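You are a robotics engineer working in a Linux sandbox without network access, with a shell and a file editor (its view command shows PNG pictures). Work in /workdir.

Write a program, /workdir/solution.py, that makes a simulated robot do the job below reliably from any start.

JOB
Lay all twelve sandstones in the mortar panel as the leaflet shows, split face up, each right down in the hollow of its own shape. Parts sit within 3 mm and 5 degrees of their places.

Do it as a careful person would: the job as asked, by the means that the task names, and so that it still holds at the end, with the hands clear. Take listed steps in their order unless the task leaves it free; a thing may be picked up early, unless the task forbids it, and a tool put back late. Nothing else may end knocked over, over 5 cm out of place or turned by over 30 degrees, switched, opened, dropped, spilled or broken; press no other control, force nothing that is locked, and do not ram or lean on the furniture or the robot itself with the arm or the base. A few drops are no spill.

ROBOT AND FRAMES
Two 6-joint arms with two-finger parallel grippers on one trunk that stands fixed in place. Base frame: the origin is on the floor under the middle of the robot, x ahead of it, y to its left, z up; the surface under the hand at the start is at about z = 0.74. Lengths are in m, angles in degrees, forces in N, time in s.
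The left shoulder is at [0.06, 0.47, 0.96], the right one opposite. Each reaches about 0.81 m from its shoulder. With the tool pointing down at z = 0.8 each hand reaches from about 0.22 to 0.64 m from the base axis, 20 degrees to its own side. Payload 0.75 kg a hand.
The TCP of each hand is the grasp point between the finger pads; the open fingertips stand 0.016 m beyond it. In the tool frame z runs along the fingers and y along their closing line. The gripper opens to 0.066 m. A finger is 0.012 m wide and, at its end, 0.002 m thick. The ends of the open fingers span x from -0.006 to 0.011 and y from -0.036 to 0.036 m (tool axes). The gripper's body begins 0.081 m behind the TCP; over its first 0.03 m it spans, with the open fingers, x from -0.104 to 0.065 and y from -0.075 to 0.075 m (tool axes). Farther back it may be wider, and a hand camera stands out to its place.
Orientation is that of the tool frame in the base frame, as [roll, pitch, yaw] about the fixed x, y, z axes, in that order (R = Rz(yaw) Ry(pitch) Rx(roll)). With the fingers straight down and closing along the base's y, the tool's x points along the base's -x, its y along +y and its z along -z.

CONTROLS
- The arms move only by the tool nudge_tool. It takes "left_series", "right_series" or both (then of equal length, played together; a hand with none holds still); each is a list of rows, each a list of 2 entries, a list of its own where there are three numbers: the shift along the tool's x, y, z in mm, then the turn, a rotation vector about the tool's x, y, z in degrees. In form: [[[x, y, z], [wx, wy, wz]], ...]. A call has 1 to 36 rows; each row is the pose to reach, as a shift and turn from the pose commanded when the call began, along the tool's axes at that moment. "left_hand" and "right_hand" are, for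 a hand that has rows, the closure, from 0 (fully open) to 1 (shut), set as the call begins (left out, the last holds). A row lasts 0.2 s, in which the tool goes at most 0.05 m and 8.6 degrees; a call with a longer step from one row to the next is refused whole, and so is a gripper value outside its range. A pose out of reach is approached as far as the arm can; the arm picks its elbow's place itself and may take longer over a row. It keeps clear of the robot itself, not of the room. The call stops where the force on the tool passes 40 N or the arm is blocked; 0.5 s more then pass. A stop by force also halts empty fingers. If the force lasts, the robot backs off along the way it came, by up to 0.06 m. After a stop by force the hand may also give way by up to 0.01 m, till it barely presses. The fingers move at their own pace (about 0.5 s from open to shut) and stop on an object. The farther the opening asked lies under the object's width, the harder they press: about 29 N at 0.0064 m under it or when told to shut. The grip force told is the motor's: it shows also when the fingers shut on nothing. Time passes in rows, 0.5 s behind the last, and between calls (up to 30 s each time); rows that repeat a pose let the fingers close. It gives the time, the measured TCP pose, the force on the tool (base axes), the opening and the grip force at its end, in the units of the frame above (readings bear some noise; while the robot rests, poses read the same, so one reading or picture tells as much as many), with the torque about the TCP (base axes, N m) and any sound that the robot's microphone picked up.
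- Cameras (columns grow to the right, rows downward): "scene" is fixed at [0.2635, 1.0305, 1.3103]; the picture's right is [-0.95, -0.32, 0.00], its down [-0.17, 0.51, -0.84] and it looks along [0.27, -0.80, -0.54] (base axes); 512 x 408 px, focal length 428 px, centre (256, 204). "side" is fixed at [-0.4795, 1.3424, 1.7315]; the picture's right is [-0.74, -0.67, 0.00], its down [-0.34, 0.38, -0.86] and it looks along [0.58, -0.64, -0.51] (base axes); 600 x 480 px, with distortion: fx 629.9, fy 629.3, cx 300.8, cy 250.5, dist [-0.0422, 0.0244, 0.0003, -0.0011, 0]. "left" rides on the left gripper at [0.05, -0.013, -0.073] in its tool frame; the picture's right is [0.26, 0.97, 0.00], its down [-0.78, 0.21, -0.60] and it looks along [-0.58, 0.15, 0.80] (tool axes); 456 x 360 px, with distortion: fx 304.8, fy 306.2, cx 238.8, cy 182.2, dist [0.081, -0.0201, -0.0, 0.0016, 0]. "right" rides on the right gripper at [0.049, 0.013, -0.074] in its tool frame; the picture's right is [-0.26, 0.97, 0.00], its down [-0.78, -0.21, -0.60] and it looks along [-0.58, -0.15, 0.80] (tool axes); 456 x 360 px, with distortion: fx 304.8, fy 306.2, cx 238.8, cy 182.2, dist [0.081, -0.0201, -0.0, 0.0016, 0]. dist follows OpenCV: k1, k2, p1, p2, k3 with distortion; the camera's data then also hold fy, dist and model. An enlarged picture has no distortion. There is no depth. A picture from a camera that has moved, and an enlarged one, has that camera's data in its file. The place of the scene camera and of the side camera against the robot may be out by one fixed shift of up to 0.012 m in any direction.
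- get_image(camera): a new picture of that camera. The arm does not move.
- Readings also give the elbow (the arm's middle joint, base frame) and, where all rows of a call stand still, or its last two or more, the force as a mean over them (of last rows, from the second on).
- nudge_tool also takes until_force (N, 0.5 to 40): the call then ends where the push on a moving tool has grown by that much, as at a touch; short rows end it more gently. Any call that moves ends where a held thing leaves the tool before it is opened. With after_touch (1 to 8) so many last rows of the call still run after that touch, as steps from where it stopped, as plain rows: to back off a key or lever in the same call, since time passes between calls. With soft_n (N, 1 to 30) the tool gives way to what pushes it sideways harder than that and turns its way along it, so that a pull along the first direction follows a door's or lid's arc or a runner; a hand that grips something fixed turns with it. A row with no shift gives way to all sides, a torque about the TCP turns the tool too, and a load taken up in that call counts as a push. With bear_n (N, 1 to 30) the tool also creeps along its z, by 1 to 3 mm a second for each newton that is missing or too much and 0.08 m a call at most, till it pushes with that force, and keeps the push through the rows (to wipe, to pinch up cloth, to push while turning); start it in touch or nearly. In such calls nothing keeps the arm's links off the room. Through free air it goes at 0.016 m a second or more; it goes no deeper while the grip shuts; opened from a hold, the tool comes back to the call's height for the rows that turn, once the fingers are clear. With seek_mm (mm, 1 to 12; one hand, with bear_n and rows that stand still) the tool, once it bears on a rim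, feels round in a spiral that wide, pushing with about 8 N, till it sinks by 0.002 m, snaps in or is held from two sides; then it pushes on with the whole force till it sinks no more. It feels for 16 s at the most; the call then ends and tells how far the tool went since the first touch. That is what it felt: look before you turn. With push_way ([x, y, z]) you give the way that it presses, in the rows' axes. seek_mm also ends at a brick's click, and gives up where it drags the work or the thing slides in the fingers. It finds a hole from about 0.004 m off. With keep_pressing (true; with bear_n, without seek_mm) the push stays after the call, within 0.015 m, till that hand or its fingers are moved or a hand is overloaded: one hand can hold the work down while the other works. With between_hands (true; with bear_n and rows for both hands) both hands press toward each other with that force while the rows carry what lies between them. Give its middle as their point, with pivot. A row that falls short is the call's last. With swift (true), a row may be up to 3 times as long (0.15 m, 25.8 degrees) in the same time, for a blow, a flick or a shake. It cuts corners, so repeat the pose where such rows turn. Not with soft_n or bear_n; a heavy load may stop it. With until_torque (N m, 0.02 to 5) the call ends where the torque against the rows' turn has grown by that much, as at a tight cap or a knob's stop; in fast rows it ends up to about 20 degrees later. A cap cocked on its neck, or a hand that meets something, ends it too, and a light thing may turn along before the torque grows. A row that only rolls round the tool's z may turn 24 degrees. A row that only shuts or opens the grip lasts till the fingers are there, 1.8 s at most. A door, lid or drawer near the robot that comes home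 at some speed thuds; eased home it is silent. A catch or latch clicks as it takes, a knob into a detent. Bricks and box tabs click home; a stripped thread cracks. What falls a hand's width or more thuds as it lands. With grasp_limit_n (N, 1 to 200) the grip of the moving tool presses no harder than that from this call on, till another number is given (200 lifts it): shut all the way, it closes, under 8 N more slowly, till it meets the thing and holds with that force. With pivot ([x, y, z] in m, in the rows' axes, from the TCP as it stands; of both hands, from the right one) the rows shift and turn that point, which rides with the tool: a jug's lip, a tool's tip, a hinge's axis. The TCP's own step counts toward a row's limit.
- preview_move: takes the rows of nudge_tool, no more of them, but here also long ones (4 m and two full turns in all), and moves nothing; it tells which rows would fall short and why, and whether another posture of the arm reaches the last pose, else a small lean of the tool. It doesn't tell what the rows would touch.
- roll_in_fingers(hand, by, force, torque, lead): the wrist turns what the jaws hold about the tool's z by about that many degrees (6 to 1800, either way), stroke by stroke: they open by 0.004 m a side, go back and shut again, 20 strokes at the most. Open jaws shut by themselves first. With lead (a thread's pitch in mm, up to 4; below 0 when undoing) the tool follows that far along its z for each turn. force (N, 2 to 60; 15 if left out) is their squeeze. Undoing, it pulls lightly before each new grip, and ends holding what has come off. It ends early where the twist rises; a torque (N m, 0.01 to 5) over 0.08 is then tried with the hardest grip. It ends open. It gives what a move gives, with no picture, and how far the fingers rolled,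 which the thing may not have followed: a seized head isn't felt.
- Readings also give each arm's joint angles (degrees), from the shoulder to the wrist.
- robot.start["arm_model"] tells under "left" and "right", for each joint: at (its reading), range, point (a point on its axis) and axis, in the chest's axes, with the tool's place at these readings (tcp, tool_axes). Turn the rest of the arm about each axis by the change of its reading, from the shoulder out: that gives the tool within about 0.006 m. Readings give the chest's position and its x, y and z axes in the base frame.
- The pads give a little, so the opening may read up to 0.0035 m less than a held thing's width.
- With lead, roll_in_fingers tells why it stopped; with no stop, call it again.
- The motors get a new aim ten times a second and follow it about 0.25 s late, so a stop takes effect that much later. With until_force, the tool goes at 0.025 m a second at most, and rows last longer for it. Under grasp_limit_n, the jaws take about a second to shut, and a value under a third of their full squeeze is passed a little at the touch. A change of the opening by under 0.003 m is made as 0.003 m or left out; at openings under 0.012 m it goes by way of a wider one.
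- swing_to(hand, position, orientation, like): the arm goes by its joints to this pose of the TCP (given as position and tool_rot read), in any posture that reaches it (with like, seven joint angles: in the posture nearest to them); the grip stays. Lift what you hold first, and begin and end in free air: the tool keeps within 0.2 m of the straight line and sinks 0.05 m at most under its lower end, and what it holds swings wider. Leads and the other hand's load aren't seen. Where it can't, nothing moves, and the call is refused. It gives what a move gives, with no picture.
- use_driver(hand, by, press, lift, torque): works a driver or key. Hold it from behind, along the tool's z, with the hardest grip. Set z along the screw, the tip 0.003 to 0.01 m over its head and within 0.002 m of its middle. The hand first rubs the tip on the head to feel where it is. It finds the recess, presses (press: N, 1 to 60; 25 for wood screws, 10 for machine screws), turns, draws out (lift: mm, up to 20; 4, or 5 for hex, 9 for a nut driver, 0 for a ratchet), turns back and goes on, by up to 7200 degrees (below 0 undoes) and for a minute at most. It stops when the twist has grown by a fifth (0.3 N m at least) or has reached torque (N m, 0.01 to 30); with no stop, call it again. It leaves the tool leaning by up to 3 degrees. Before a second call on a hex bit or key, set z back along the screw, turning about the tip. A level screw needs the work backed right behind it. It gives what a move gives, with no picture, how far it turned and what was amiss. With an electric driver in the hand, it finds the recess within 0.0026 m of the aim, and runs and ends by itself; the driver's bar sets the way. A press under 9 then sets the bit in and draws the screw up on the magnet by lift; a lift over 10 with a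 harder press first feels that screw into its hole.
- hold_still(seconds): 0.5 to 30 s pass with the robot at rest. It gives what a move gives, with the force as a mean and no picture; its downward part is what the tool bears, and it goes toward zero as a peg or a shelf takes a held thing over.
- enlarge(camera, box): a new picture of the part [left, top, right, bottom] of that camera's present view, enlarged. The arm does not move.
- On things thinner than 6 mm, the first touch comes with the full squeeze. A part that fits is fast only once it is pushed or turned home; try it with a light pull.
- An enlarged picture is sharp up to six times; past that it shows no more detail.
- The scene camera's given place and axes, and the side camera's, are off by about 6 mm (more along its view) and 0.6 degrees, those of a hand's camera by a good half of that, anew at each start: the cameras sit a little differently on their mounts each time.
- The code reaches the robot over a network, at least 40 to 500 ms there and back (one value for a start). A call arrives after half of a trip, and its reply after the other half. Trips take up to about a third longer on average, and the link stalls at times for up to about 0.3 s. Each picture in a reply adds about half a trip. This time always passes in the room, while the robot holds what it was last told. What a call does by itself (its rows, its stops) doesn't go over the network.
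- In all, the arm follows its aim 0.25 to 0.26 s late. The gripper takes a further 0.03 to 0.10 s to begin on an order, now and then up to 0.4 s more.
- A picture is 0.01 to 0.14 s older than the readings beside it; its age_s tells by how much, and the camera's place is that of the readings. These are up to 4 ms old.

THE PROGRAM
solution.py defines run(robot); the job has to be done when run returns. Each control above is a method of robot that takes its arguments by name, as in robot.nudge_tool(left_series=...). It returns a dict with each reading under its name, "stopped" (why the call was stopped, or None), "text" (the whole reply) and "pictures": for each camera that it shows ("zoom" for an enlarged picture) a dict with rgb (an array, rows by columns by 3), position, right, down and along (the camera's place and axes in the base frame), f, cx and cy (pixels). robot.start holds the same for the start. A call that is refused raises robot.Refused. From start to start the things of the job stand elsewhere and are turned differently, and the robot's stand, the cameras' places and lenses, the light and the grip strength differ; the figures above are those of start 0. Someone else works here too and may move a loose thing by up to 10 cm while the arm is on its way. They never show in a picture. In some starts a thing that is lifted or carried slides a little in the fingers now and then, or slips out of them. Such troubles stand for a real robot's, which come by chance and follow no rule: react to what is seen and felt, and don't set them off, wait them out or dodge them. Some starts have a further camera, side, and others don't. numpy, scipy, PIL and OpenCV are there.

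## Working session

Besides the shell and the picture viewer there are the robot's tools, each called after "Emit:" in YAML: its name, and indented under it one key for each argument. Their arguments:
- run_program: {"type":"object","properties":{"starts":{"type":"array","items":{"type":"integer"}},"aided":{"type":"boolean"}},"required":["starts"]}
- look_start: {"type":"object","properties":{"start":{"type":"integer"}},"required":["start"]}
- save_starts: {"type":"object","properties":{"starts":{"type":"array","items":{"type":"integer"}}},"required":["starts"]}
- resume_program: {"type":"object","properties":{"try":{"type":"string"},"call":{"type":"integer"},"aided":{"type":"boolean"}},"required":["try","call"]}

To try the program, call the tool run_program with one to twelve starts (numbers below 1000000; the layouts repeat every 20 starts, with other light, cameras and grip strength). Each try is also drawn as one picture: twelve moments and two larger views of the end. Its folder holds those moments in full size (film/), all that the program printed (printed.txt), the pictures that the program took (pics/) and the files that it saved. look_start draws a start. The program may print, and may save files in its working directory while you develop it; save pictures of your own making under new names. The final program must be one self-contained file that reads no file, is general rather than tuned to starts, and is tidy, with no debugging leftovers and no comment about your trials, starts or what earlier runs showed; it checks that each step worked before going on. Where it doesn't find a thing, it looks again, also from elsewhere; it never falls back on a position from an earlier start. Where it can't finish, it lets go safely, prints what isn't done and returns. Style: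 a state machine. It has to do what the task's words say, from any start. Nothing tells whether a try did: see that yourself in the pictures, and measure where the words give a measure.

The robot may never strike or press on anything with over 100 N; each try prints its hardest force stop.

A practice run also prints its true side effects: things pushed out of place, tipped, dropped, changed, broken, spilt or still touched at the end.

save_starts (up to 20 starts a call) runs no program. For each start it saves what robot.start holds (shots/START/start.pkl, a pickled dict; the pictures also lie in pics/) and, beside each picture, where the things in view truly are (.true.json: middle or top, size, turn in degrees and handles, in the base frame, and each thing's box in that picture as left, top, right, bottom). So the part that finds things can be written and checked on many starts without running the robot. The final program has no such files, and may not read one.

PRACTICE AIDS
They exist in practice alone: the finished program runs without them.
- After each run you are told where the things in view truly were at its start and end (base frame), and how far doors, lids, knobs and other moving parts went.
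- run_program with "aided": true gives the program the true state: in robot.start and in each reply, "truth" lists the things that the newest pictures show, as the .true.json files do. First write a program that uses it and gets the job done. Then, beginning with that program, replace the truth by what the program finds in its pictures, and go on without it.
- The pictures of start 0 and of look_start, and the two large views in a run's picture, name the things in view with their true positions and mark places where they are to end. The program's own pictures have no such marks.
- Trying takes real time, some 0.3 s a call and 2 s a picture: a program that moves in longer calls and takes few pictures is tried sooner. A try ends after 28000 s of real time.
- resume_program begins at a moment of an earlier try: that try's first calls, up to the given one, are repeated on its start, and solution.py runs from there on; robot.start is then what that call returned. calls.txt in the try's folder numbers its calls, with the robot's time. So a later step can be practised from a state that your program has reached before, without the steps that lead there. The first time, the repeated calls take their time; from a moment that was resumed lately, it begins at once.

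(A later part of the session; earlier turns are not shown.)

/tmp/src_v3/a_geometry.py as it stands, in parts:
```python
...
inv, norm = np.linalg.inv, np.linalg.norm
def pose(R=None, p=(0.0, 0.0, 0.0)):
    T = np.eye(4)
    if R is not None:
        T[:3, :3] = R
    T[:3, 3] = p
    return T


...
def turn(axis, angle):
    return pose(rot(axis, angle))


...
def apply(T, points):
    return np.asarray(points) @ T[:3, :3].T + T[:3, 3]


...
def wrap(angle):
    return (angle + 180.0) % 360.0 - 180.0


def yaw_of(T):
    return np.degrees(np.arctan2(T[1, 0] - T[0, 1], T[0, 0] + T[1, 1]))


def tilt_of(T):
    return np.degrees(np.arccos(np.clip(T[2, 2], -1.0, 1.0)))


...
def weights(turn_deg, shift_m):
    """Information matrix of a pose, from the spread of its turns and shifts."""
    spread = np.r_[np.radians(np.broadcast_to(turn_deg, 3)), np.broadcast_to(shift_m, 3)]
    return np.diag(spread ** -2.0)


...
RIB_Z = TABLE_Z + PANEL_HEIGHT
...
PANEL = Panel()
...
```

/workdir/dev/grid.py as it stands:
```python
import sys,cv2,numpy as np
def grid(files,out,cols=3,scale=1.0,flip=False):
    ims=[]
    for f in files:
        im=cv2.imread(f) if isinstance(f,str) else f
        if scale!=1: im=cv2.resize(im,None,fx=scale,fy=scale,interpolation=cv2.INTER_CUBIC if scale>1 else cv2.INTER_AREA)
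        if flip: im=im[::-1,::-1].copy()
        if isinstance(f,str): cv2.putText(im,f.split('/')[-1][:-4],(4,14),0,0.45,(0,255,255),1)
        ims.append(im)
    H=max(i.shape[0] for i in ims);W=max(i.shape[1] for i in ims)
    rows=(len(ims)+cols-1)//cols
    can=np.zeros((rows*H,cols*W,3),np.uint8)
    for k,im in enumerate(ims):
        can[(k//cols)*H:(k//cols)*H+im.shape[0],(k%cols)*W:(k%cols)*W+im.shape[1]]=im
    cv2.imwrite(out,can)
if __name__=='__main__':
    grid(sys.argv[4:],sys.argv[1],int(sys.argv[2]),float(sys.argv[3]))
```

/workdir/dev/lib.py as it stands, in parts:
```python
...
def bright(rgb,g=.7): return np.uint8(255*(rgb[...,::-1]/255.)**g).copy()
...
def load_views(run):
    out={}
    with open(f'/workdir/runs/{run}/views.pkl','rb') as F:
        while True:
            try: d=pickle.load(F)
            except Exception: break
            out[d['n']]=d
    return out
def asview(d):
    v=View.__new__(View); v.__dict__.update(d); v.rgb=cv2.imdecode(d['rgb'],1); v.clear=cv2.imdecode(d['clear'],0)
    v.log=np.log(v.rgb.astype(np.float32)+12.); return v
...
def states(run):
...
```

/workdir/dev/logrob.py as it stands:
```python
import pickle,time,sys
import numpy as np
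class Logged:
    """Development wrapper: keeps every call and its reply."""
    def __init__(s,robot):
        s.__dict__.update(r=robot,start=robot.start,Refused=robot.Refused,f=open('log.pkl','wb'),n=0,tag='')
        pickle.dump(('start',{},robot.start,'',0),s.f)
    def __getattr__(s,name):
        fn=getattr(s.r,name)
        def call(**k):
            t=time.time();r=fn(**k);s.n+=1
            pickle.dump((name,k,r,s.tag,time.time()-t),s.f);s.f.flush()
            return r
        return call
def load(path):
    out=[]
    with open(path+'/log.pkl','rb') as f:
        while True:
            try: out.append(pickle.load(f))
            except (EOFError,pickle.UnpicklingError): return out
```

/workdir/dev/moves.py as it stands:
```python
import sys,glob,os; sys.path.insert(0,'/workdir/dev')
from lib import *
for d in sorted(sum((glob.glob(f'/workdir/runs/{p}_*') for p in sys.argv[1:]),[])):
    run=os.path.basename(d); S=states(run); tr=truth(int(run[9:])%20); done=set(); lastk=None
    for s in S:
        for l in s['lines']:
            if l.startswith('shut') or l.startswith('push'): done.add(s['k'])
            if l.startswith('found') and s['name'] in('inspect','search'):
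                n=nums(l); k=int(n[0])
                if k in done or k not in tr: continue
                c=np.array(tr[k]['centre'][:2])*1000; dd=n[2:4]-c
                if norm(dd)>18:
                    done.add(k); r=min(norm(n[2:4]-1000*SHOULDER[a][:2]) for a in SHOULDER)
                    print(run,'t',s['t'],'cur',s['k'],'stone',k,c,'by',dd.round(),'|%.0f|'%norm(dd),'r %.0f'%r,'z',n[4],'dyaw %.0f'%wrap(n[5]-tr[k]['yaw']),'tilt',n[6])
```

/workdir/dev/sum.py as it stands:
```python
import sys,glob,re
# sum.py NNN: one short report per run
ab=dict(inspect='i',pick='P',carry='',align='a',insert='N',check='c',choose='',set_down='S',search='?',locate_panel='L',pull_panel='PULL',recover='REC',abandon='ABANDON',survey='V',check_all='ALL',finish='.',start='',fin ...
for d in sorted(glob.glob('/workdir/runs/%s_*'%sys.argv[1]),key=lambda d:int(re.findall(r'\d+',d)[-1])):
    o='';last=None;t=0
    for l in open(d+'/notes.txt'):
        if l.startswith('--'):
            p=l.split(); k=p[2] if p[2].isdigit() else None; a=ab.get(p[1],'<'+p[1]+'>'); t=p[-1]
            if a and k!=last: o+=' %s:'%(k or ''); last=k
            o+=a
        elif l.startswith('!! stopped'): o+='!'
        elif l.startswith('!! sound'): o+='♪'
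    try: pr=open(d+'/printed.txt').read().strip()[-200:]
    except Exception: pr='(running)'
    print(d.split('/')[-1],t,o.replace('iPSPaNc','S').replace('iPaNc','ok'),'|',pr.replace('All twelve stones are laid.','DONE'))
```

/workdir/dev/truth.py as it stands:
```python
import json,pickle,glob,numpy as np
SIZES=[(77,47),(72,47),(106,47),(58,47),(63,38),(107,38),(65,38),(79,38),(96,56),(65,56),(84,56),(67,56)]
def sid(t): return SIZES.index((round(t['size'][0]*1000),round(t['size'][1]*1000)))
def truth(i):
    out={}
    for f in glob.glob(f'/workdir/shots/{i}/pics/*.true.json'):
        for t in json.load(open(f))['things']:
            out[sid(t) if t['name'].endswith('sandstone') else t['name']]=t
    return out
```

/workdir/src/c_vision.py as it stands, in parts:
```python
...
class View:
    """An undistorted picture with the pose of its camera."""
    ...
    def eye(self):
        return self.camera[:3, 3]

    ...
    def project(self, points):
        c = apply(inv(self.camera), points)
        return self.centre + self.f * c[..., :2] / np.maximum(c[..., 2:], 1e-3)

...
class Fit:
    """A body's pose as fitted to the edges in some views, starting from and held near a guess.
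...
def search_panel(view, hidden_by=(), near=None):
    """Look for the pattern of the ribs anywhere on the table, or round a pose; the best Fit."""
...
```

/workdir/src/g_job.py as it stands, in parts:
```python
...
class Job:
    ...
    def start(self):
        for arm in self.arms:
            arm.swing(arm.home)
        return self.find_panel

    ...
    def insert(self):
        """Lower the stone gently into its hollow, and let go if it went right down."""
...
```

Emit:
run_program:
  starts: [9,11,12,15,16,17,18,19]

```text
start 9: the program ran to its end; ended at 1366 s after 545 calls; force stops 0; side effects: none; picture: runs/015_start9/film.png
truly, at the start (base frame, m): mortar panel middle [0.5, 0.18, 0.753], turned -90.0 degrees; orange sandstone middle [0.47, -0.265, 0.764], turned 165.0 degrees; cream sandstone middle [0.461, 0.593, 0.764], turned -178.0 degrees; brown sandstone middle [0.656, -0.181, 0.765], turned 72.0 degrees; yellow sandstone middle [0.558, 0.595, 0.764], turned 156.0 degrees; beige sandstone middle [0.56, -0.268, 0.764], turned -86.0 degrees; red sandstone middle [0.517, -0.096, 0.765], turned -87.0 degrees; yellow sandstone middle [0.357, 0.599, 0.752], turned -79.0 degrees; cream sandstone middle [0.622, 0.453, 0.764], turned 85.0 degrees; brown sandstone middle [0.627, -0.078, 0.765], turned 40.0 degrees; yellow sandstone middle [0.424, 0.425, 0.764], turned -7.0 degrees; beige sandstone middle [0.528, 0.477, 0.764], turned 85.0 degrees; orange sandstone middle [0.426, -0.105, 0.765], turned -89.0 degrees; second stone board middle [0.523, -0.158, 0.746], turned -84.0 degrees; teal t-shirt middle [0.445, -0.448, 0.762], its own corners (two of the hem, then the upper outer ends) [[0.468, -0.499, 0.743],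 [0.439, -0.444, 0.742], [0.507, -0.416, 0.741], [0.33, -0.492, 0.741]], the middle of its top edge [0.41, -0.403, 0.742], 22% lying open
truly, at the end (base frame, m): mortar panel middle [0.5, 0.18, 0.753], turned -90.0 degrees; orange sandstone middle [0.446, 0.288, 0.765], turned -90.0 degrees; cream sandstone middle [0.446, 0.209, 0.765], turned -90.0 degrees; brown sandstone middle [0.445, 0.135, 0.766], turned -90.0 degrees; yellow sandstone middle [0.445, 0.057, 0.765], turned -90.0 degrees; beige sandstone middle [0.505, 0.305, 0.765], turned -89.0 degrees; red sandstone middle [0.505, 0.22, 0.766], turned -89.0 degrees; yellow sandstone middle [0.504, 0.134, 0.765], turned -90.0 degrees; cream sandstone middle [0.504, 0.064, 0.765], turned -90.0 degrees; brown sandstone middle [0.558, 0.299, 0.766], turned -90.0 degrees; yellow sandstone middle [0.558, 0.22, 0.765], turned -91.0 degrees; beige sandstone middle [0.56, 0.134, 0.765], turned -90.0 degrees; orange sandstone middle [0.56, 0.052, 0.766], turned -90.0 degrees; teal t-shirt middle [0.445, -0.448, 0.762], its own corners (two of the hem, then the upper outer ends) [[0.468, -0.499, 0.743], [0.439, -0.444, 0.742], [0.507, -0.416, 0.741], [0.33, -0.492, 0.741]], the middle of its top edge [0.41, -0.403, 0.742], 22% lying open; first stone board middle [0.53, 0.515, 0.746], turned -90.0 degrees; second stone board middle [0.523, -0.158, 0.746], turned -84.0 degrees
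All twelve stones are laid.

start 11: the program ran to its end; ended at 1814 s after 692 calls; force stops 0; side effects: none; picture: runs/015_start11/film.png
truly, at the start (base frame, m): mortar panel middle [0.475, 0.21, 0.753], turned -5.0 degrees; orange sandstone middle [0.413, -0.19, 0.764], turned -177.0 degrees; cream sandstone middle [0.536, 0.57, 0.764], turned 86.0 degrees; brown sandstone middle [0.651, -0.264, 0.765], turned 128.0 degrees; yellow sandstone middle [0.654, 0.587, 0.764], turned -109.0 degrees; beige sandstone middle [0.51, -0.266, 0.764], turned -165.0 degrees; red sandstone middle [0.517, -0.091, 0.765], turned -90.0 degrees; yellow sandstone middle [0.408, 0.56, 0.764], turned -168.0 degrees; cream sandstone middle [0.622, 0.471, 0.764], turned 159.0 degrees; brown sandstone middle [0.628, -0.075, 0.765], turned 28.0 degrees; yellow sandstone middle [0.374, 0.472, 0.761], turned -16.0 degrees; beige sandstone middle [0.486, 0.418, 0.764], turned -144.0 degrees; orange sandstone middle [0.425, -0.096, 0.765], turned -92.0 degrees; second stone board middle [0.52, -0.153, 0.746], turned -87.0 degrees; teal t-shirt middle [0.445, -0.448, 0.762], its own corners (two of the hem, then the upper outer ends) [[0.468, -0.499, 0.743], [0.439, -0.444, 0.742], [0.507, -0.416, 0.741], [0.33, -0.492, 0.741]], the middle of its top edge [0.41, -0.403, 0.742], 22% lying open
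truly, at the end (base frame, m): mortar panel middle [0.475, 0.21, 0.753], turned -5.0 degrees; orange sandstone middle [0.362, 0.167, 0.765], turned -5.0 degrees; cream sandstone middle [0.439, 0.158, 0.765], turned -6.0 degrees; brown sandstone middle [0.513, 0.153, 0.766], turned -5.0 degrees; yellow sandstone middle [0.591, 0.144, 0.765], turned -5.0 degrees; beige sandstone middle [0.351, 0.227, 0.765], turned -5.0 degrees; red sandstone middle [0.435, 0.218, 0.766], turned -5.0 degrees; yellow sandstone middle [0.522, 0.211, 0.765], turned -5.0 degrees; cream sandstone middle [0.592, 0.205, 0.765], turned -5.0 degrees; brown sandstone middle [0.362, 0.281, 0.766], turned -5.0 degrees; yellow sandstone middle [0.441, 0.272, 0.765], turned -5.0 degrees; beige sandstone middle [0.524, 0.266, 0.765], turned -5.0 degrees; orange sandstone middle [0.606, 0.257, 0.766], turned -6.0 degrees; teal t-shirt middle [0.445, -0.448, 0.762], its own corners (two of the hem, then the upper outer ends) [[0.468, -0.499, 0.743], [0.439, -0.444, 0.742], [0.507, -0.416, 0.741], [0.33, -0.492, 0.741]], the middle of its top edge [0.41, -0.403, 0.742], 22% lying open; first stone board middle [0.535, 0.507, 0.746], turned -91.0 degrees; second stone board middle [0.52, -0.153, 0.746], turned -87.0 degrees
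All twelve stones are laid.

start 12: the program ran to its end; ended at 1707 s after 549 calls; force stops 0; side effects: none; picture: runs/015_start12/film.png
truly, at the start (base frame, m): mortar panel middle [0.455, 0.135, 0.753], turned -159.0 degrees; orange sandstone middle [0.409, -0.295, 0.764], turned 30.0 degrees; cream sandstone middle [0.53, 0.508, 0.764], turned 87.0 degrees; brown sandstone middle [0.624, -0.31, 0.765], turned -172.0 degrees; yellow sandstone middle [0.665, 0.524, 0.764], turned 115.0 degrees; beige sandstone middle [0.523, -0.248, 0.764], turned 84.0 degrees; red sandstone middle [0.536, -0.146, 0.765], turned -91.0 degrees; yellow sandstone middle [0.374, 0.543, 0.761], turned -123.0 degrees; cream sandstone middle [0.633, 0.402, 0.764], turned -57.0 degrees; brown sandstone middle [0.644, -0.112, 0.765], turned -8.0 degrees; yellow sandstone middle [0.377, 0.382, 0.761], turned -177.0 degrees; beige sandstone middle [0.499, 0.371, 0.764], turned 176.0 degrees; orange sandstone middle [0.407, -0.141, 0.765], turned 56.0 degrees; second stone board middle [0.538, -0.209, 0.746], turned -88.0 degrees; teal t-shirt middle [0.445, -0.498, 0.762], its own corners (two of the hem, then the upper outer ends) [[0.468, -0.549, 0.743], [0.439, -0.494, 0.742], [0.507, -0.466, 0.741], [0.33, -0.542, 0.741]], the middle of its top edge [0.41, -0.453, 0.742], 22% lying open
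truly, at the end (base frame, m): mortar panel middle [0.455, 0.135, 0.753], turned -159.0 degrees; orange sandstone middle [0.536, 0.224, 0.765], turned -159.0 degrees; cream sandstone middle [0.462, 0.196, 0.765], turned -159.0 degrees; brown sandstone middle [0.393, 0.171, 0.766], turned -159.0 degrees; yellow sandstone middle [0.322, 0.141, 0.765], turned -159.0 degrees; beige sandstone middle [0.571, 0.176, 0.765], turned -159.0 degrees; red sandstone middle [0.494, 0.146, 0.766], turned -159.0 degrees; yellow sandstone middle [0.414, 0.115, 0.765], turned -158.0 degrees; cream sandstone middle [0.348, 0.088, 0.765], turned -159.0 degrees; brown sandstone middle [0.586, 0.122, 0.766], turned -159.0 degrees; yellow sandstone middle [0.513, 0.095, 0.765], turned -159.0 degrees; beige sandstone middle [0.433, 0.064, 0.765], turned -159.0 degrees; orange sandstone middle [0.359, 0.035, 0.766], turned -159.0 degrees; teal t-shirt middle [0.445, -0.498, 0.762], its own corners (two of the hem, then the upper outer ends) [[0.468, -0.549, 0.743], [0.439, -0.494, 0.742], [0.507, -0.466, 0.741], [0.33, -0.542, 0.741]], the middle of its top edge [0.41, -0.453, 0.742], 22% lying open; first stone board middle [0.53, 0.446, 0.746], turned -90.0 degrees; second stone board middle [0.538, -0.209, 0.746], turned -88.0 degrees
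All twelve stones are laid.

start 15: the program crashed; ended at 6 s after 5 calls; force stops 0; side effects: none; picture: runs/015_start15/film.png
truly, at the start (base frame, m): mortar panel middle [0.501, 0.139, 0.753], turned -93.0 degrees; orange sandstone middle [0.382, -0.235, 0.763], turned 18.0 degrees; cream sandstone middle [0.496, 0.578, 0.764], turned -58.0 degrees; brown sandstone middle [0.613, -0.229, 0.765], turned 11.0 degrees; yellow sandstone middle [0.623, 0.537, 0.764], turned 71.0 degrees; beige sandstone middle [0.568, -0.316, 0.764], turned -4.0 degrees; red sandstone middle [0.534, -0.13, 0.765], turned -95.0 degrees; yellow sandstone middle [0.408, 0.481, 0.764], turned -140.0 degrees; cream sandstone middle [0.628, 0.438, 0.764], turned -164.0 degrees; brown sandstone middle [0.626, -0.133, 0.765], turned -88.0 degrees; yellow sandstone middle [0.344, 0.383, 0.758], turned -72.0 degrees; beige sandstone middle [0.515, 0.41, 0.764], turned 92.0 degrees; orange sandstone middle [0.442, -0.127, 0.765], turned -97.0 degrees; second stone board middle [0.532, -0.192, 0.746], turned -92.0 degrees; teal t-shirt middle [0.445, -0.498, 0.762], its own corners (two of the hem, then the upper outer ends) [[0.468, -0.549, 0.743], [0.439, -0.494, 0.742], [0.507, -0.466, 0.741], [0.33, -0.542, 0.741]], the middle of its top edge [0.41, -0.453, 0.742], 22% lying open
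truly, at the end (base frame, m): mortar panel middle [0.501, 0.139, 0.753], turned -93.0 degrees; orange sandstone middle [0.382, -0.235, 0.763], turned 18.0 degrees; cream sandstone middle [0.496, 0.578, 0.764], turned -58.0 degrees; brown sandstone middle [0.613, -0.229, 0.765], turned 11.0 degrees; yellow sandstone middle [0.623, 0.537, 0.764], turned 71.0 degrees; beige sandstone middle [0.568, -0.316, 0.764], turned -4.0 degrees; red sandstone middle [0.534, -0.13, 0.765], turned -95.0 degrees; yellow sandstone middle [0.408, 0.481, 0.764], turned -140.0 degrees; cream sandstone middle [0.628, 0.438, 0.764], turned -164.0 degrees; yellow sandstone middle [0.344, 0.383, 0.758], turned -72.0 degrees; beige sandstone middle [0.515, 0.41, 0.764], turned 92.0 degrees; orange sandstone middle [0.442, -0.127, 0.765], turned -97.0 degrees; teal t-shirt middle [0.445, -0.498, 0.762], its own corners (two of the hem, then the upper outer ends) [[0.468, -0.549, 0.743], [0.439, -0.494, 0.742], [0.507, -0.466, 0.741], [0.33, -0.542, 0.741]], the middle of its top edge [0.41, -0.453, 0.742], 22% lying open; first stone board middle [0.515, 0.472, 0.746], turned -90.0 degrees; second stone board middle [0.532, -0.192, 0.746], turned -92.0 degrees
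Traceback (most recent call last):
ValueError: not enough values to unpack (expected 2, got 0)

During handling of the above exception, another exception occurred:

Traceback (most recent call last):
  File "solution.py", line 1954, in run
    Job(robot).run()
    ~~~~~~~~~~~~~~^^
  File "solution.py", line 1441, in run
    state = state()
  File "solution.py", line 1593, in find_panel
    for view in views():
                ~~~~~^^
  File "solution.py", line 1589, in views
    yield from self.views_of([np.array([0.48, y, RIB_Z])], 0.36)
               ~~~~~~~~~~~~~^^^^^^^^^^^^^^^^^^^^^^^^^^^^^^^^^^^^
  File "solution.py", line 1494, in views_of
    T = viewpoint(self.arm, self.table, point, distance, T, stale)
  File "solution.py", line 1151, in viewpoint
    return next((T for _, T in options if table.room(apply(T, HAND_BODY)) > 0.03), None)
  File "solution.py", line 1151, in <genexpr>
    return next((T for _, T in options if table.room(apply(T, HAND_BODY)) > 0.03), None)
                                          ~~~~~~~~~~^^^^^^^^^^^^^^^^^^^^^
  File "solution.py", line 1082, in room
    PANEL.distance(self.panel, points).min()]
    ~~~~~~~~~~~~~~^^^^^^^^^^^^^^^^^^^^
  File "solution.py", line 180, in distance
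    return (apply(inv(T), points) @ self.planes.T - self.offsets).max(-1)
                  ~~~^^^
numpy.linalg.LinAlgError: 0-dimensional array given. Array must be at least two-dimensional

start 16: the program ran to its end; ended at 1825 s after 640 calls; force stops 0; side effects: none; picture: runs/015_start16/film.png
truly, at the start (base frame, m): mortar panel middle [0.503, 0.18, 0.753], turned -92.0 degrees; orange sandstone middle [0.384, -0.262, 0.764], turned 65.0 degrees; cream sandstone middle [0.51, 0.58, 0.764], turned 55.0 degrees; brown sandstone middle [0.669, -0.187, 0.765], turned -12.0 degrees; yellow sandstone middle [0.679, 0.631, 0.762], turned -138.0 degrees; beige sandstone middle [0.489, -0.256, 0.764], turned 94.0 degrees; red sandstone middle [0.53, -0.092, 0.765], turned -93.0 degrees; yellow sandstone middle [0.406, 0.57, 0.764], turned 24.0 degrees; cream sandstone middle [0.636, 0.483, 0.764], turned -72.0 degrees; brown sandstone middle [0.622, -0.092, 0.765], turned -86.0 degrees; yellow sandstone middle [0.411, 0.479, 0.764], turned -129.0 degrees; beige sandstone middle [0.54, 0.457, 0.764], turned 96.0 degrees; orange sandstone middle [0.46, -0.139, 0.765], turned 161.0 degrees; second stone board middle [0.53, -0.155, 0.746], turned -90.0 degrees; teal t-shirt middle [0.445, -0.448, 0.762], its own corners (two of the hem, then the upper outer ends) [[0.469, -0.498, 0.743], [0.439, -0.444, 0.742], [0.507, -0.415, 0.741], [0.33, -0.492, 0.741]], the middle of its top edge [0.41, -0.402, 0.742], 22% lying open
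truly, at the end (base frame, m): mortar panel middle [0.504, 0.18, 0.753], turned -92.0 degrees; orange sandstone middle [0.452, 0.289, 0.765], turned -91.0 degrees; cream sandstone middle [0.45, 0.212, 0.765], turned -92.0 degrees; brown sandstone middle [0.448, 0.136, 0.766], turned -91.0 degrees; yellow sandstone middle [0.446, 0.06, 0.765], turned -91.0 degrees; beige sandstone middle [0.511, 0.304, 0.765], turned -92.0 degrees; red sandstone middle [0.509, 0.22, 0.766], turned -92.0 degrees; yellow sandstone middle [0.508, 0.135, 0.765], turned -92.0 degrees; cream sandstone middle [0.505, 0.065, 0.765], turned -91.0 degrees; brown sandstone middle [0.566, 0.297, 0.766], turned -92.0 degrees; yellow sandstone middle [0.564, 0.221, 0.765], turned -91.0 degrees; beige sandstone middle [0.562, 0.133, 0.765], turned -92.0 degrees; orange sandstone middle [0.559, 0.051, 0.766], turned -92.0 degrees; teal t-shirt middle [0.445, -0.448, 0.762], its own corners (two of the hem, then the upper outer ends) [[0.469, -0.498, 0.743], [0.439, -0.444, 0.742], [0.507, -0.415, 0.741], [0.33, -0.492, 0.741]], the middle of its top edge [0.41, -0.402, 0.742], 22% lying open; first stone board middle [0.536, 0.52, 0.746], turned -86.0 degrees; second stone board middle [0.53, -0.155, 0.746], turned -90.0 degrees
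All twelve stones are laid.

start 17: the program ran to its end; ended at 1575 s after 579 calls; force stops 0; side effects: none; picture: runs/015_start17/film.png
truly, at the start (base frame, m): mortar panel middle [0.5, 0.18, 0.753], turned -90.0 degrees; orange sandstone middle [0.394, -0.276, 0.764], turned -125.0 degrees; cream sandstone middle [0.498, 0.584, 0.764], turned 90.0 degrees; brown sandstone middle [0.624, -0.278, 0.765], turned -137.0 degrees; yellow sandstone middle [0.59, 0.588, 0.764], turned -92.0 degrees; beige sandstone middle [0.523, -0.149, 0.764], turned 43.0 degrees; red sandstone middle [0.525, -0.064, 0.765], turned -17.0 degrees; yellow sandstone middle [0.329, 0.619, 0.759], turned -165.0 degrees; cream sandstone middle [0.648, 0.497, 0.764], turned 20.0 degrees; brown sandstone middle [0.649, -0.134, 0.765], turned -125.0 degrees; yellow sandstone middle [0.408, 0.527, 0.764], turned -174.0 degrees; beige sandstone middle [0.53, 0.448, 0.764], turned -65.0 degrees; orange sandstone middle [0.413, -0.078, 0.765], turned -29.0 degrees; second stone board middle [0.53, -0.155, 0.746], turned -90.0 degrees; teal t-shirt middle [0.445, -0.448, 0.762], its own corners (two of the hem, then the upper outer ends) [[0.469, -0.498, 0.743], [0.439, -0.444, 0.742], [0.507, -0.415, 0.741], [0.33, -0.492, 0.741]], the middle of its top edge [0.41, -0.402, 0.742], 22% lying open
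truly, at the end (base frame, m): mortar panel middle [0.5, 0.18, 0.753], turned -90.0 degrees; orange sandstone middle [0.446, 0.289, 0.765], turned -90.0 degrees; cream sandstone middle [0.446, 0.209, 0.765], turned -91.0 degrees; brown sandstone middle [0.447, 0.136, 0.766], turned -90.0 degrees; yellow sandstone middle [0.444, 0.057, 0.765], turned -90.0 degrees; beige sandstone middle [0.505, 0.305, 0.765], turned -90.0 degrees; red sandstone middle [0.504, 0.221, 0.766], turned -90.0 degrees; yellow sandstone middle [0.505, 0.133, 0.765], turned -90.0 degrees; cream sandstone middle [0.505, 0.063, 0.765], turned -90.0 degrees; brown sandstone middle [0.56, 0.298, 0.766], turned -90.0 degrees; yellow sandstone middle [0.558, 0.22, 0.765], turned -90.0 degrees; beige sandstone middle [0.558, 0.135, 0.765], turned -90.0 degrees; orange sandstone middle [0.56, 0.053, 0.766], turned -90.0 degrees; teal t-shirt middle [0.445, -0.448, 0.762], its own corners (two of the hem, then the upper outer ends) [[0.469, -0.498, 0.743], [0.439, -0.444, 0.742], [0.507, -0.415, 0.741], [0.33, -0.492, 0.741]], the middle of its top edge [0.41, -0.402, 0.742], 22% lying open; first stone board middle [0.501, 0.521, 0.746], turned -87.0 degrees
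All twelve stones are laid.

start 18: the program ran to its end; ended at 1491 s after 593 calls; force stops 0; side effects: none; picture: runs/015_start18/film.png
truly, at the start (base frame, m): mortar panel middle [0.457, 0.282, 0.753], turned -30.0 degrees; orange sandstone middle [0.41, -0.149, 0.764], turned 84.0 degrees; cream sandstone middle [0.521, 0.705, 0.764], turned 87.0 degrees; brown sandstone middle [0.66, -0.174, 0.765], turned -74.0 degrees; yellow sandstone middle [0.635, 0.748, 0.764], turned 160.0 degrees; beige sandstone middle [0.496, -0.158, 0.764], turned 91.0 degrees; red sandstone middle [0.53, 0.007, 0.765], turned -93.0 degrees; yellow sandstone middle [0.353, 0.693, 0.758], turned 19.0 degrees; cream sandstone middle [0.629, 0.53, 0.764], turned -18.0 degrees; brown sandstone middle [0.598, 0.046, 0.765], turned -107.0 degrees; yellow sandstone middle [0.39, 0.541, 0.764], turned -159.0 degrees; beige sandstone middle [0.467, 0.621, 0.764], turned -175.0 degrees; orange sandstone middle [0.438, 0.007, 0.765], turned -95.0 degrees; second stone board middle [0.53, -0.055, 0.746], turned -90.0 degrees; sandstone leaflet middle [0.795, 0.29, 0.873], turned -92.0 degrees; teal t-shirt middle [0.445, -0.348, 0.762], its own corners (two of the hem, then the upper outer ends) [[0.468, -0.399, 0.743], [0.439, -0.344, 0.742], [0.507, -0.316, 0.741], [0.33, -0.392, 0.741]], the middle of its top edge [0.41, -0.303, 0.742], 22% lying open
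truly, at the end (base frame, m): mortar panel middle [0.457, 0.282, 0.753], turned -30.0 degrees; orange sandstone middle [0.337, 0.289, 0.765], turned -29.0 degrees; cream sandstone middle [0.404, 0.25, 0.765], turned -30.0 degrees; brown sandstone middle [0.468, 0.214, 0.766], turned -30.0 degrees; yellow sandstone middle [0.537, 0.174, 0.765], turned -29.0 degrees; beige sandstone middle [0.35, 0.349, 0.765], turned -29.0 degrees; red sandstone middle [0.424, 0.307, 0.766], turned -30.0 degrees; yellow sandstone middle [0.499, 0.264, 0.765], turned -30.0 degrees; cream sandstone middle [0.56, 0.229, 0.765], turned -30.0 degrees; brown sandstone middle [0.383, 0.393, 0.766], turned -29.0 degrees; yellow sandstone middle [0.451, 0.353, 0.765], turned -30.0 degrees; beige sandstone middle [0.525, 0.311, 0.765], turned -30.0 degrees; orange sandstone middle [0.596, 0.272, 0.766], turned -30.0 degrees; teal t-shirt middle [0.445, -0.348, 0.762], its own corners (two of the hem, then the upper outer ends) [[0.468, -0.399, 0.743], [0.439, -0.344, 0.742], [0.507, -0.316, 0.741], [0.33, -0.392, 0.741]], the middle of its top edge [0.41, -0.303, 0.742], 22% lying open; first stone board middle [0.52, 0.643, 0.746], turned -90.0 degrees
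All twelve stones are laid.

start 19: the program ran to its end; ended at 1682 s after 656 calls; force stops 0; side effects: none; picture: runs/015_start19/film.png
truly, at the start (base frame, m): mortar panel middle [0.493, 0.133, 0.753], turned 10.0 degrees; orange sandstone middle [0.412, -0.296, 0.764], turned 25.0 degrees; cream sandstone middle [0.539, 0.538, 0.764], turned 86.0 degrees; brown sandstone middle [0.657, -0.315, 0.765], turned 69.0 degrees; yellow sandstone middle [0.631, 0.537, 0.764], turned -96.0 degrees; beige sandstone middle [0.56, -0.298, 0.764], turned -146.0 degrees; red sandstone middle [0.531, -0.155, 0.765], turned -108.0 degrees; yellow sandstone middle [0.453, 0.504, 0.764], turned -162.0 degrees; cream sandstone middle [0.653, 0.401, 0.764], turned 48.0 degrees; brown sandstone middle [0.618, -0.112, 0.765], turned -80.0 degrees; yellow sandstone middle [0.346, 0.382, 0.752], turned -3.0 degrees; beige sandstone middle [0.479, 0.401, 0.764], turned 163.0 degrees; orange sandstone middle [0.416, -0.142, 0.765], turned 103.0 degrees; second stone board middle [0.53, -0.205, 0.746], turned -90.0 degrees
truly, at the end (base frame, m): mortar panel middle [0.493, 0.133, 0.753], turned 10.0 degrees; orange sandstone middle [0.398, 0.061, 0.765], turned 10.0 degrees; cream sandstone middle [0.473, 0.075, 0.765], turned 10.0 degrees; brown sandstone middle [0.545, 0.088, 0.766], turned 10.0 degrees; yellow sandstone middle [0.625, 0.101, 0.765], turned 10.0 degrees; beige sandstone middle [0.368, 0.116, 0.765], turned 10.0 degrees; red sandstone middle [0.452, 0.131, 0.766], turned 11.0 degrees; yellow sandstone middle [0.537, 0.146, 0.765], turned 12.0 degrees; cream sandstone middle [0.606, 0.157, 0.765], turned 10.0 degrees; brown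 sandstone middle [0.368, 0.17, 0.766], turned 10.0 degrees; yellow sandstone middle [0.442, 0.184, 0.765], turned 10.0 degrees; beige sandstone middle [0.526, 0.2, 0.765], turned 10.0 degrees; orange sandstone middle [0.606, 0.214, 0.766], turned 11.0 degrees; teal t-shirt middle [0.445, -0.498, 0.762], its own corners (two of the hem, then the upper outer ends) [[0.468, -0.549, 0.743], [0.439, -0.494, 0.742], [0.507, -0.466, 0.741], [0.33, -0.542, 0.741]], the middle of its top edge [0.41, -0.453, 0.742], 22% lying open; first stone board middle [0.538, 0.476, 0.746], turned -91.0 degrees; second stone board middle [0.53, -0.205, 0.746], turned -90.0 degrees
All twelve stones are laid.
```

```bash
cd /workdir; python dev/sum.py 015; cat runs/015_start15/notes.txt; ls runs/015_start15/pics; python dev/moves.py 015; cat dev/judge.py | head -20
```

```text
015_start9 t=1361 FCV 0:iPSok 1:ok 2:ok 3:ok 4:iPSok 5:iPSok 6:ok 7:ok 8:iPSok 9:ok 10:iPSok 11:okALL :. | DONE
015_start11 t=1807 FCV 0:iPSok 1:iP!REC?ok 2:ok 3:iPSok 4:iPSok 5:iPSok 6:??ViPaaNc 7:ok 8:iPSok 9:ok 10:iPRECiPiPSok 11:iPSokALL :. | DONE
015_start12 t=1701 FCV 0:iPSok 1:iPi?ok 2:ok 3:ok 4:iPSok 5:iPSok 6:ok 7:ok 8:iPSok 9:ok 10:iPSok 11:okALL :. | DONE
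015_start15 t=2 F | se LinAlgError('%d-dimensional array given. Array must be '
            'at least two-dimensional' % a.ndim)
numpy.linalg.LinAlgError: 0-dimensional array given. Array must be at least two-dimensional
015_start16 t=1817 FCV 0:iP<push>iP<push>iPSok 1:ok 2:ok 3:iPSok 4:iPSok 5:iPSok 6:ok 7:ok 8:iPSiPok 9:ok 10:iPSok 11:iPSokALL 9:icALL :. | DONE
015_start17 t=1570 FCV 0:iPSok 1:ok 2:iP!REC?ok 3:ok 4:iPSok 5:iPSok 6:ok 7:ok 8:iPSok 9:ok 10:iPSok 11:okALL :. | DONE
015_start18 t=1486 FCV 0:iP<push>iPSok 1:ok 2:ok 3:ok 4:iPSok 5:iPSok 6:ok 7:ok 8:iPSok 9:ok 10:iP<push>iPSok 11:iPSokALL :. | DONE
015_start19 t=1677 FCV 0:iP<push>iPSok 1:ok 2:ok 3:iPSok 4:iPSok 5:iPSok 6:iPaaNc 7:ok 8:iP!REC?iPaNaNaNaNaNaaNc 9:ok 10:iPSok 11:iPSiPaaNcALL :. | DONE
-- start  left t=0
-- find_panel  left t=2
   panel search (0.4083196682700517, 633, array([0.5, 0.1, 0.8]))
   panel search (0.2670699340180607, 633, array([0.5, 0.1, 0.8]))
000_left.json
000_left.png
000_right.json
000_right.png
000_scene.json
000_scene.png
000_side.json
000_side.png
005_scene.json
005_scene.png
006_side.json
006_side.png
015_start11 t 1500 cur 10 stone 10 [ 651. -264.] by [ 11. -16.] |19| r 632 z 748.8 dyaw 19 tilt 3.0
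015_start12 t 418 cur 1 stone 1 [377. 382.] by [-20.  45.] |49| r 301 z 745.7 dyaw -18 tilt 8.0
015_start16 t 1458 cur 10 stone 10 [ 669. -187.] by [  6. -33.] |34| r 664 z 752.2 dyaw 11 tilt 15.0
import sys; sys.path.insert(0,'/workdir/dev')
from lib import *
# judge.py: lines "px py pyaw | x y z yaw; ..." -> error against the nearest seat
def judge(line):
    p,rest=line.split('|'); p=nums(p); P=flat(p[0],p[1],RIB_Z,p[2]); out=[]
    for it in rest.split(';'):
        n=nums(it); q=apply(inv(P),n[:3])
        mids=[s.seat[:2,3]+(s.outline.min(0)+s.outline.max(0))/2 for s in STONES]; k=int(np.argmin([norm(q[:2]-m) for m in mids]))
        out.append((k,*((q[:2]-mids[k])*1000),(q[2]+HOLLOW_DEPTH-(STONES[k].height-SPLIT_RISE)/2)*1000,wrap(n[3]-p[2])))
    print(np.array(sorted(out)).T.round(1))
for l in sys.stdin:
    if '|' in l: judge(l)
```

```bash
cd /workdir/dev; export OMP_NUM_THREADS=1 OPENBLAS_NUM_THREADS=1; ls ../shots | wc -l; cat > /tmp/ts.py <<'E'
import sys; sys.path.insert(0,'/workdir/dev')
from lib import *
cv2.setNumThreads(1)
import os
for i in sorted(map(int,os.listdir('/workdir/shots')))[int(sys.argv[1])::2]:
    s=pickle.load(open(f'/workdir/shots/{i}/start.pkl','rb')); tp=truth(i)['mortar panel']; o=''
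    for cam in('scene','side'):
        if cam in s['pictures']:
            v=View(s['pictures'][cam]); f=search_panel(v); g=Fit(PANEL,[v],f.pose@turn(Z,180),weights(6.,.03),(.02,.014,.009,.005,.003))
            o+=' | %s %.2f (flip %.2f) n %d grain %.3f err %s %.0f'%(cam,f.support,g.support,f.seen,v.grain,np.round((f.pose[:3,3]-[*tp['centre'][:2],RIB_Z])*1000),wrap(yaw_of(f.pose)-tp['yaw']))
    print(i,o,flush=True)
E
python /tmp/ts.py 0 > /tmp/o0.txt & python /tmp/ts.py 1 > /tmp/o1.txt; wait; sort -n /tmp/o0.txt /tmp/o1.txt; grep -h "panel search" ../runs/015_*/notes.txt | cut -c1-70
```

```text
20
0  | scene 0.60 (flip 0.35) n 633 grain 0.025 err [  3. -13.   9.] -0 | side 0.59 (flip 0.38) n 633 grain 0.029 err [ 11. -25. -18.] -1
1  | scene 0.64 (flip 0.32) n 633 grain 0.025 err [-2.  7. -8.] 0 | side 0.61 (flip 0.30) n 633 grain 0.016 err [  7.  -9. -12.] 0
2  | scene 0.68 (flip 0.33) n 633 grain 0.034 err [ 1.  6. -5.] -0 | side 0.62 (flip 0.27) n 633 grain 0.016 err [ 21.  -6. -17.] 0
3  | scene 0.69 (flip 0.40) n 642 grain 0.030 err [ 12.   1. -14.] -0 | side 0.75 (flip 0.42) n 642 grain 0.026 err [-1. -1. -8.] -1
4  | scene 0.50 (flip 0.46) n 633 grain 0.018 err [ -6. -20.  13.] 0 | side 0.70 (flip 0.38) n 633 grain 0.031 err [  5.  -7. -10.] 1
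5  | scene 0.49 (flip 0.44) n 633 grain 0.026 err [ 9. 11. -2.] 1 | side 0.76 (flip 0.33) n 616 grain 0.020 err [ 3. -1. -4.] 1
6  | scene 0.72 (flip 0.41) n 633 grain 0.023 err [  5. -15.  -6.] -0 | side 0.47 (flip 0.34) n 633 grain 0.021 err [ 19. -17. -17.] -0
7  | scene 0.61 (flip 0.37) n 633 grain 0.018 err [-5.  4. -6.] -0 | side 0.75 (flip 0.39) n 627 grain 0.021 err [-1. 18.  1.] -1
8  | scene 0.64 (flip 0.37) n 633 grain 0.019 err [ -8.  16. -10.] 1 | side 0.57 (flip 0.36) n 616 grain 0.028 err [-3. -3. -3.] 0
9  | scene 0.69 (flip 0.33) n 633 grain 0.019 err [ -9.   1. -14.] 0 | side 0.31 (flip 0.21) n 633 grain 0.022 err [ 12.  20. -18.] 0
10  | scene 0.72 (flip 0.41) n 633 grain 0.028 err [  3.  -1. -10.] 0 | side 0.63 (flip 0.39) n 642 grain 0.027 err [ -4.   0. -13.] -0
11  | scene 0.49 (flip 0.36) n 642 grain 0.016 err [-12.   3.  -1.] -0 | side 0.67 (flip 0.38) n 633 grain 0.022 err [  5.  -4. -15.] 0
12  | scene 0.63 (flip 0.48) n 642 grain 0.026 err [-7. -4.  1.] -0 | side 0.72 (flip 0.43) n 642 grain 0.016 err [  5. -10.  -8.] 0
13  | scene 0.61 (flip 0.37) n 633 grain 0.016 err [  2. -19.   4.] -0 | side 0.62 (flip 0.36) n 633 grain 0.032 err [ -4. -20. -19.] 0
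14  | scene 0.61 (flip 0.39) n 633 grain 0.017 err [ 10.  -3. -13.] 0 | side 0.69 (flip 0.36) n 633 grain 0.016 err [ 20. -17. -15.] -0
15  | scene 0.75 (flip 0.41) n 633 grain 0.023 err [ 2.  6. -2.] 0 | side 0.72 (flip 0.38) n 633 grain 0.015 err [-2. -4. -5.] -0
16  | scene 0.67 (flip 0.35) n 633 grain 0.029 err [-7. -8.  3.] -0 | side 0.69 (flip 0.38) n 648 grain 0.025 err [-9.  3. -4.] 0
17  | scene 0.70 (flip 0.37) n 633 grain 0.023 err [-0.  6. -5.] 0 | side 0.74 (flip 0.37) n 633 grain 0.035 err [-12.   1.  -3.] 0
18  | scene 0.53 (flip 0.35) n 633 grain 0.028 err [  3. -18.   3.] 1 | side 0.75 (flip 0.44) n 633 grain 0.029 err [-6.  7. -3.] 1
19  | scene 0.68 (flip 0.38) n 633 grain 0.033 err [10. -1. -1.] 0 | side 0.72 (flip 0.39) n 633 grain 0.017 err [10. 11.  3.] 0
   panel search (0.38757765543378025, 642, array([0.5, 0.2, 0.8]))
   panel search (0.42485969299572035, 633, array([0.5, 0.2, 0.8]))
   panel search (0.6272272565544825, 642, array([0.4, 0.1, 0.8]))
   panel search (0.4083196682700517, 633, array([0.5, 0.1, 0.8]))
   panel search (0.2670699340180607, 633, array([0.5, 0.1, 0.8]))
   panel search (0.6452865380458833, 633, array([0.5, 0.2, 0.8]))
   panel search (0.6959927913768302, 633, array([0.5, 0.2, 0.8]))
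   panel search (0.5389802642237739, 633, array([0.5, 0.3, 0.8]))
   panel search (0.6858555729152743, 633, array([0.5, 0.1, 0.8]))
   panel search (0.6800033301244333, 633, array([0.5, 0.2, 0.8]))
```

```bash
cd /workdir/dev; export OMP_NUM_THREADS=1 OPENBLAS_NUM_THREADS=1; cat > t_ps.py <<'E'
import sys; sys.path.insert(0,'/workdir/dev')
import lib; from lib import *
import json,os,time
cv2.setNumThreads(1)
def fixed_views():
    out=[]
    for f in sorted(glob.glob('/workdir/runs/01[0-9]_*/pics/00[1-9]_s*.png')):
        j=json.load(open(f[:-4]+'.json')); i=int(f.split('/')[3][9:])%20
        if 'dist' in j and any(j['dist']): pass
        out.append((f.split('/')[3]+f[-9:-4],i,dict(j,rgb=cv2.imread(f)[...,::-1].copy())))
    for i in range(20):
        s=pickle.load(open(f'/workdir/shots/{i}/start.pkl','rb'))
        out+=[('shot%d%s'%(i,c),i,s['pictures'][c]) for c in('scene','side') if c in s['pictures']]
    return out
if __name__=='__main__':
    V=fixed_views(); print(len(V),V[0][2].keys())
    ims=[]
    for n,i,p in V:
        if n.startswith('015_start15') or n.startswith('015_start11'):
            v=View(p); f=search_panel(v); tp=truth(i)['mortar panel']
            print(n,f.support,(f.pose[:3,3]-[*tp['centre'][:2],RIB_Z])*1000,wrap(yaw_of(f.pose)-tp['yaw']),tilt_of(f.pose))
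            u=v.project(f.pose[:3,3]).astype(int); im=cv2.resize(bright(v.rgb),None,fx=3,fy=3,interpolation=cv2.INTER_CUBIC)
            for q,w in zip(v.project(apply(f.pose,f.searches[0].points)),f.supports): cv2.circle(im,(int(q[0]*3+1),int(q[1]*3+1)),1,(0,int(255*w),int(255*(1-w))),-1)
            ims.append(im[max(u[1]*3-220,0):u[1]*3+220,max(u[0]*3-330,0):u[0]*3+330])
    grid(ims,'/workdir/view/a.jpg',2)
E
python t_ps.py
```

```text
67 dict_keys(['position', 'right', 'down', 'along', 'f', 'cx', 'cy', 'age_s', 'rgb'])
015_start11scene 0.38757765543378025 [-12.36   2.62  -0.62] -0.038838190313867926 0.3818166716159344
015_start11_side 0.42485969299572035 [  4.87  -3.68 -14.73] 0.3440875512343098 0.7246772538746735
015_start15scene 0.4083196682700517 [ 3.07  9.76 -3.82] 0.2295018944934668 0.8015155875216974
015_start15_side 0.2670699340180607 [-1.28 -2.54 -5.75] 0.7734672786407657 1.9805497320448706
```

View /workdir/view/a.jpg

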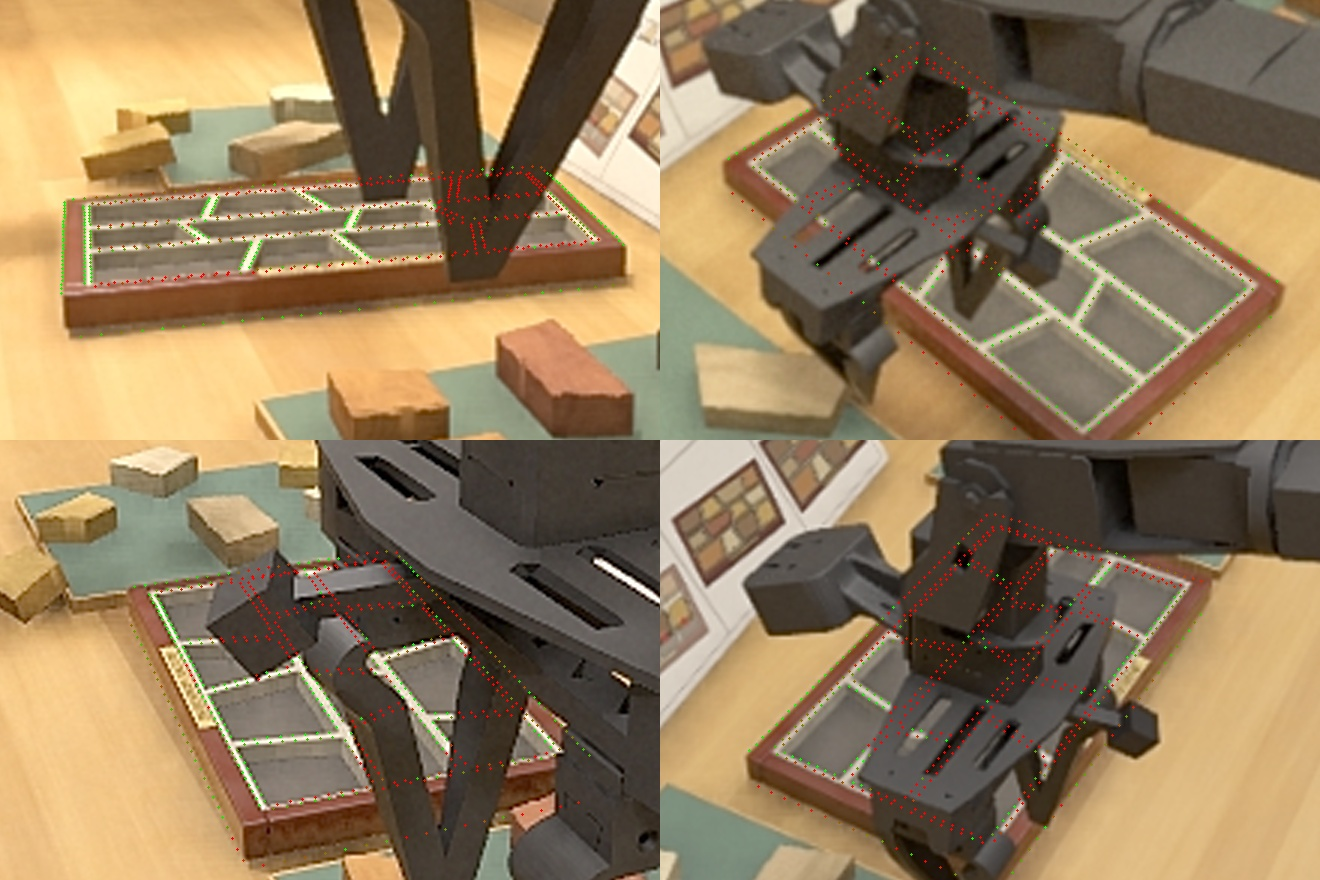

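```bash
cd /workdir/dev; export OMP_NUM_THREADS=1 OPENBLAS_NUM_THREADS=1; cat > /tmp/ts.py <<'E'
import sys; sys.path.insert(0,'/workdir/dev')
from lib import *
cv2.setNumThreads(1)
import os
for d in sorted(glob.glob('/workdir/runs/01[15]_*'))[int(sys.argv[1])::2]:
    run=os.path.basename(d); S=states(run); sv=[s for s in S if s['name']=='survey']
    if not sv: continue
    V=load_views(run); tp=truth(int(run[9:])%20)['mortar panel']; o=''
    for n in sv[0]['views']:
        v=asview(V[n]); v.camera=v.told
        ray=v.camera[:3,:3]@[0,-.1,1]; p=v.eye+ray*(RIB_Z-v.eye[2])/ray[2]
        if V[n]['side']=='left' and p[1]<.62:
            f=search_panel(v); ok=f is not None and norm(f.pose[:2,3]-tp['centre'][:2])<.06 and abs(wrap(yaw_of(f.pose)-tp['yaw']))<10
            o+=' %s%.2f/%d'%('' if ok else 'X',f.support if f else 0,f.seen if f else 0)
    print(run,o,flush=True)
E
python /tmp/ts.py 0 > /tmp/o0.txt & python /tmp/ts.py 1 > /tmp/o1.txt; wait; sort /tmp/o0.txt /tmp/o1.txt
```

```text
011_start1  0.77/274 0.79/237 0.65/478 0.75/295 X0.11/376 X0.18/145
011_start10  0.95/305 0.85/263 0.86/451 0.92/257 X0.14/203 X0.16/187
011_start13  0.94/254 0.84/181 0.89/495 0.89/256 X0.09/430 X0.10/411
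011_start14  0.93/340 0.85/304 0.87/511 0.89/210 X0.13/172 X0.13/339
011_start3  0.95/308 0.88/352 0.88/581 0.95/186 X0.11/214 X0.20/175
011_start4  0.93/383 0.87/344 0.88/523 0.95/94 X0.06/500 X0.14/325
011_start5  0.92/254 0.85/243 0.84/453 0.87/252 X0.15/242 X0.14/205
011_start6  0.91/349 0.85/352 0.82/486 0.91/205 X0.10/277 X0.11/324
011_start7  0.92/316 0.83/317 0.88/540 0.85/221 X0.10/327 X0.18/279
011_start8  0.80/402 0.89/334 0.75/548 X0.08/280 X0.09/507 X0.10/410
015_start11  0.90/291 0.86/282 0.89/461 0.89/277 X0.15/197 X0.09/592
015_start12  0.95/309 0.89/388 0.86/534 0.92/196 X0.09/370 X0.10/388
015_start16  0.95/300 0.85/265 0.86/471 0.91/277 X0.11/270 X0.24/106
015_start17  0.94/260 0.85/259 0.86/501 0.91/274 X0.09/366 X0.15/162
015_start18  0.84/149 0.86/105 0.89/460 0.91/326 0.77/129 0.85/142
015_start19  0.95/350 0.87/340 0.88/561 0.95/184 X0.10/427 X0.12/190
015_start9  0.93/290 0.85/291 0.85/504 0.91/274 X0.14/403 X0.26/164
```

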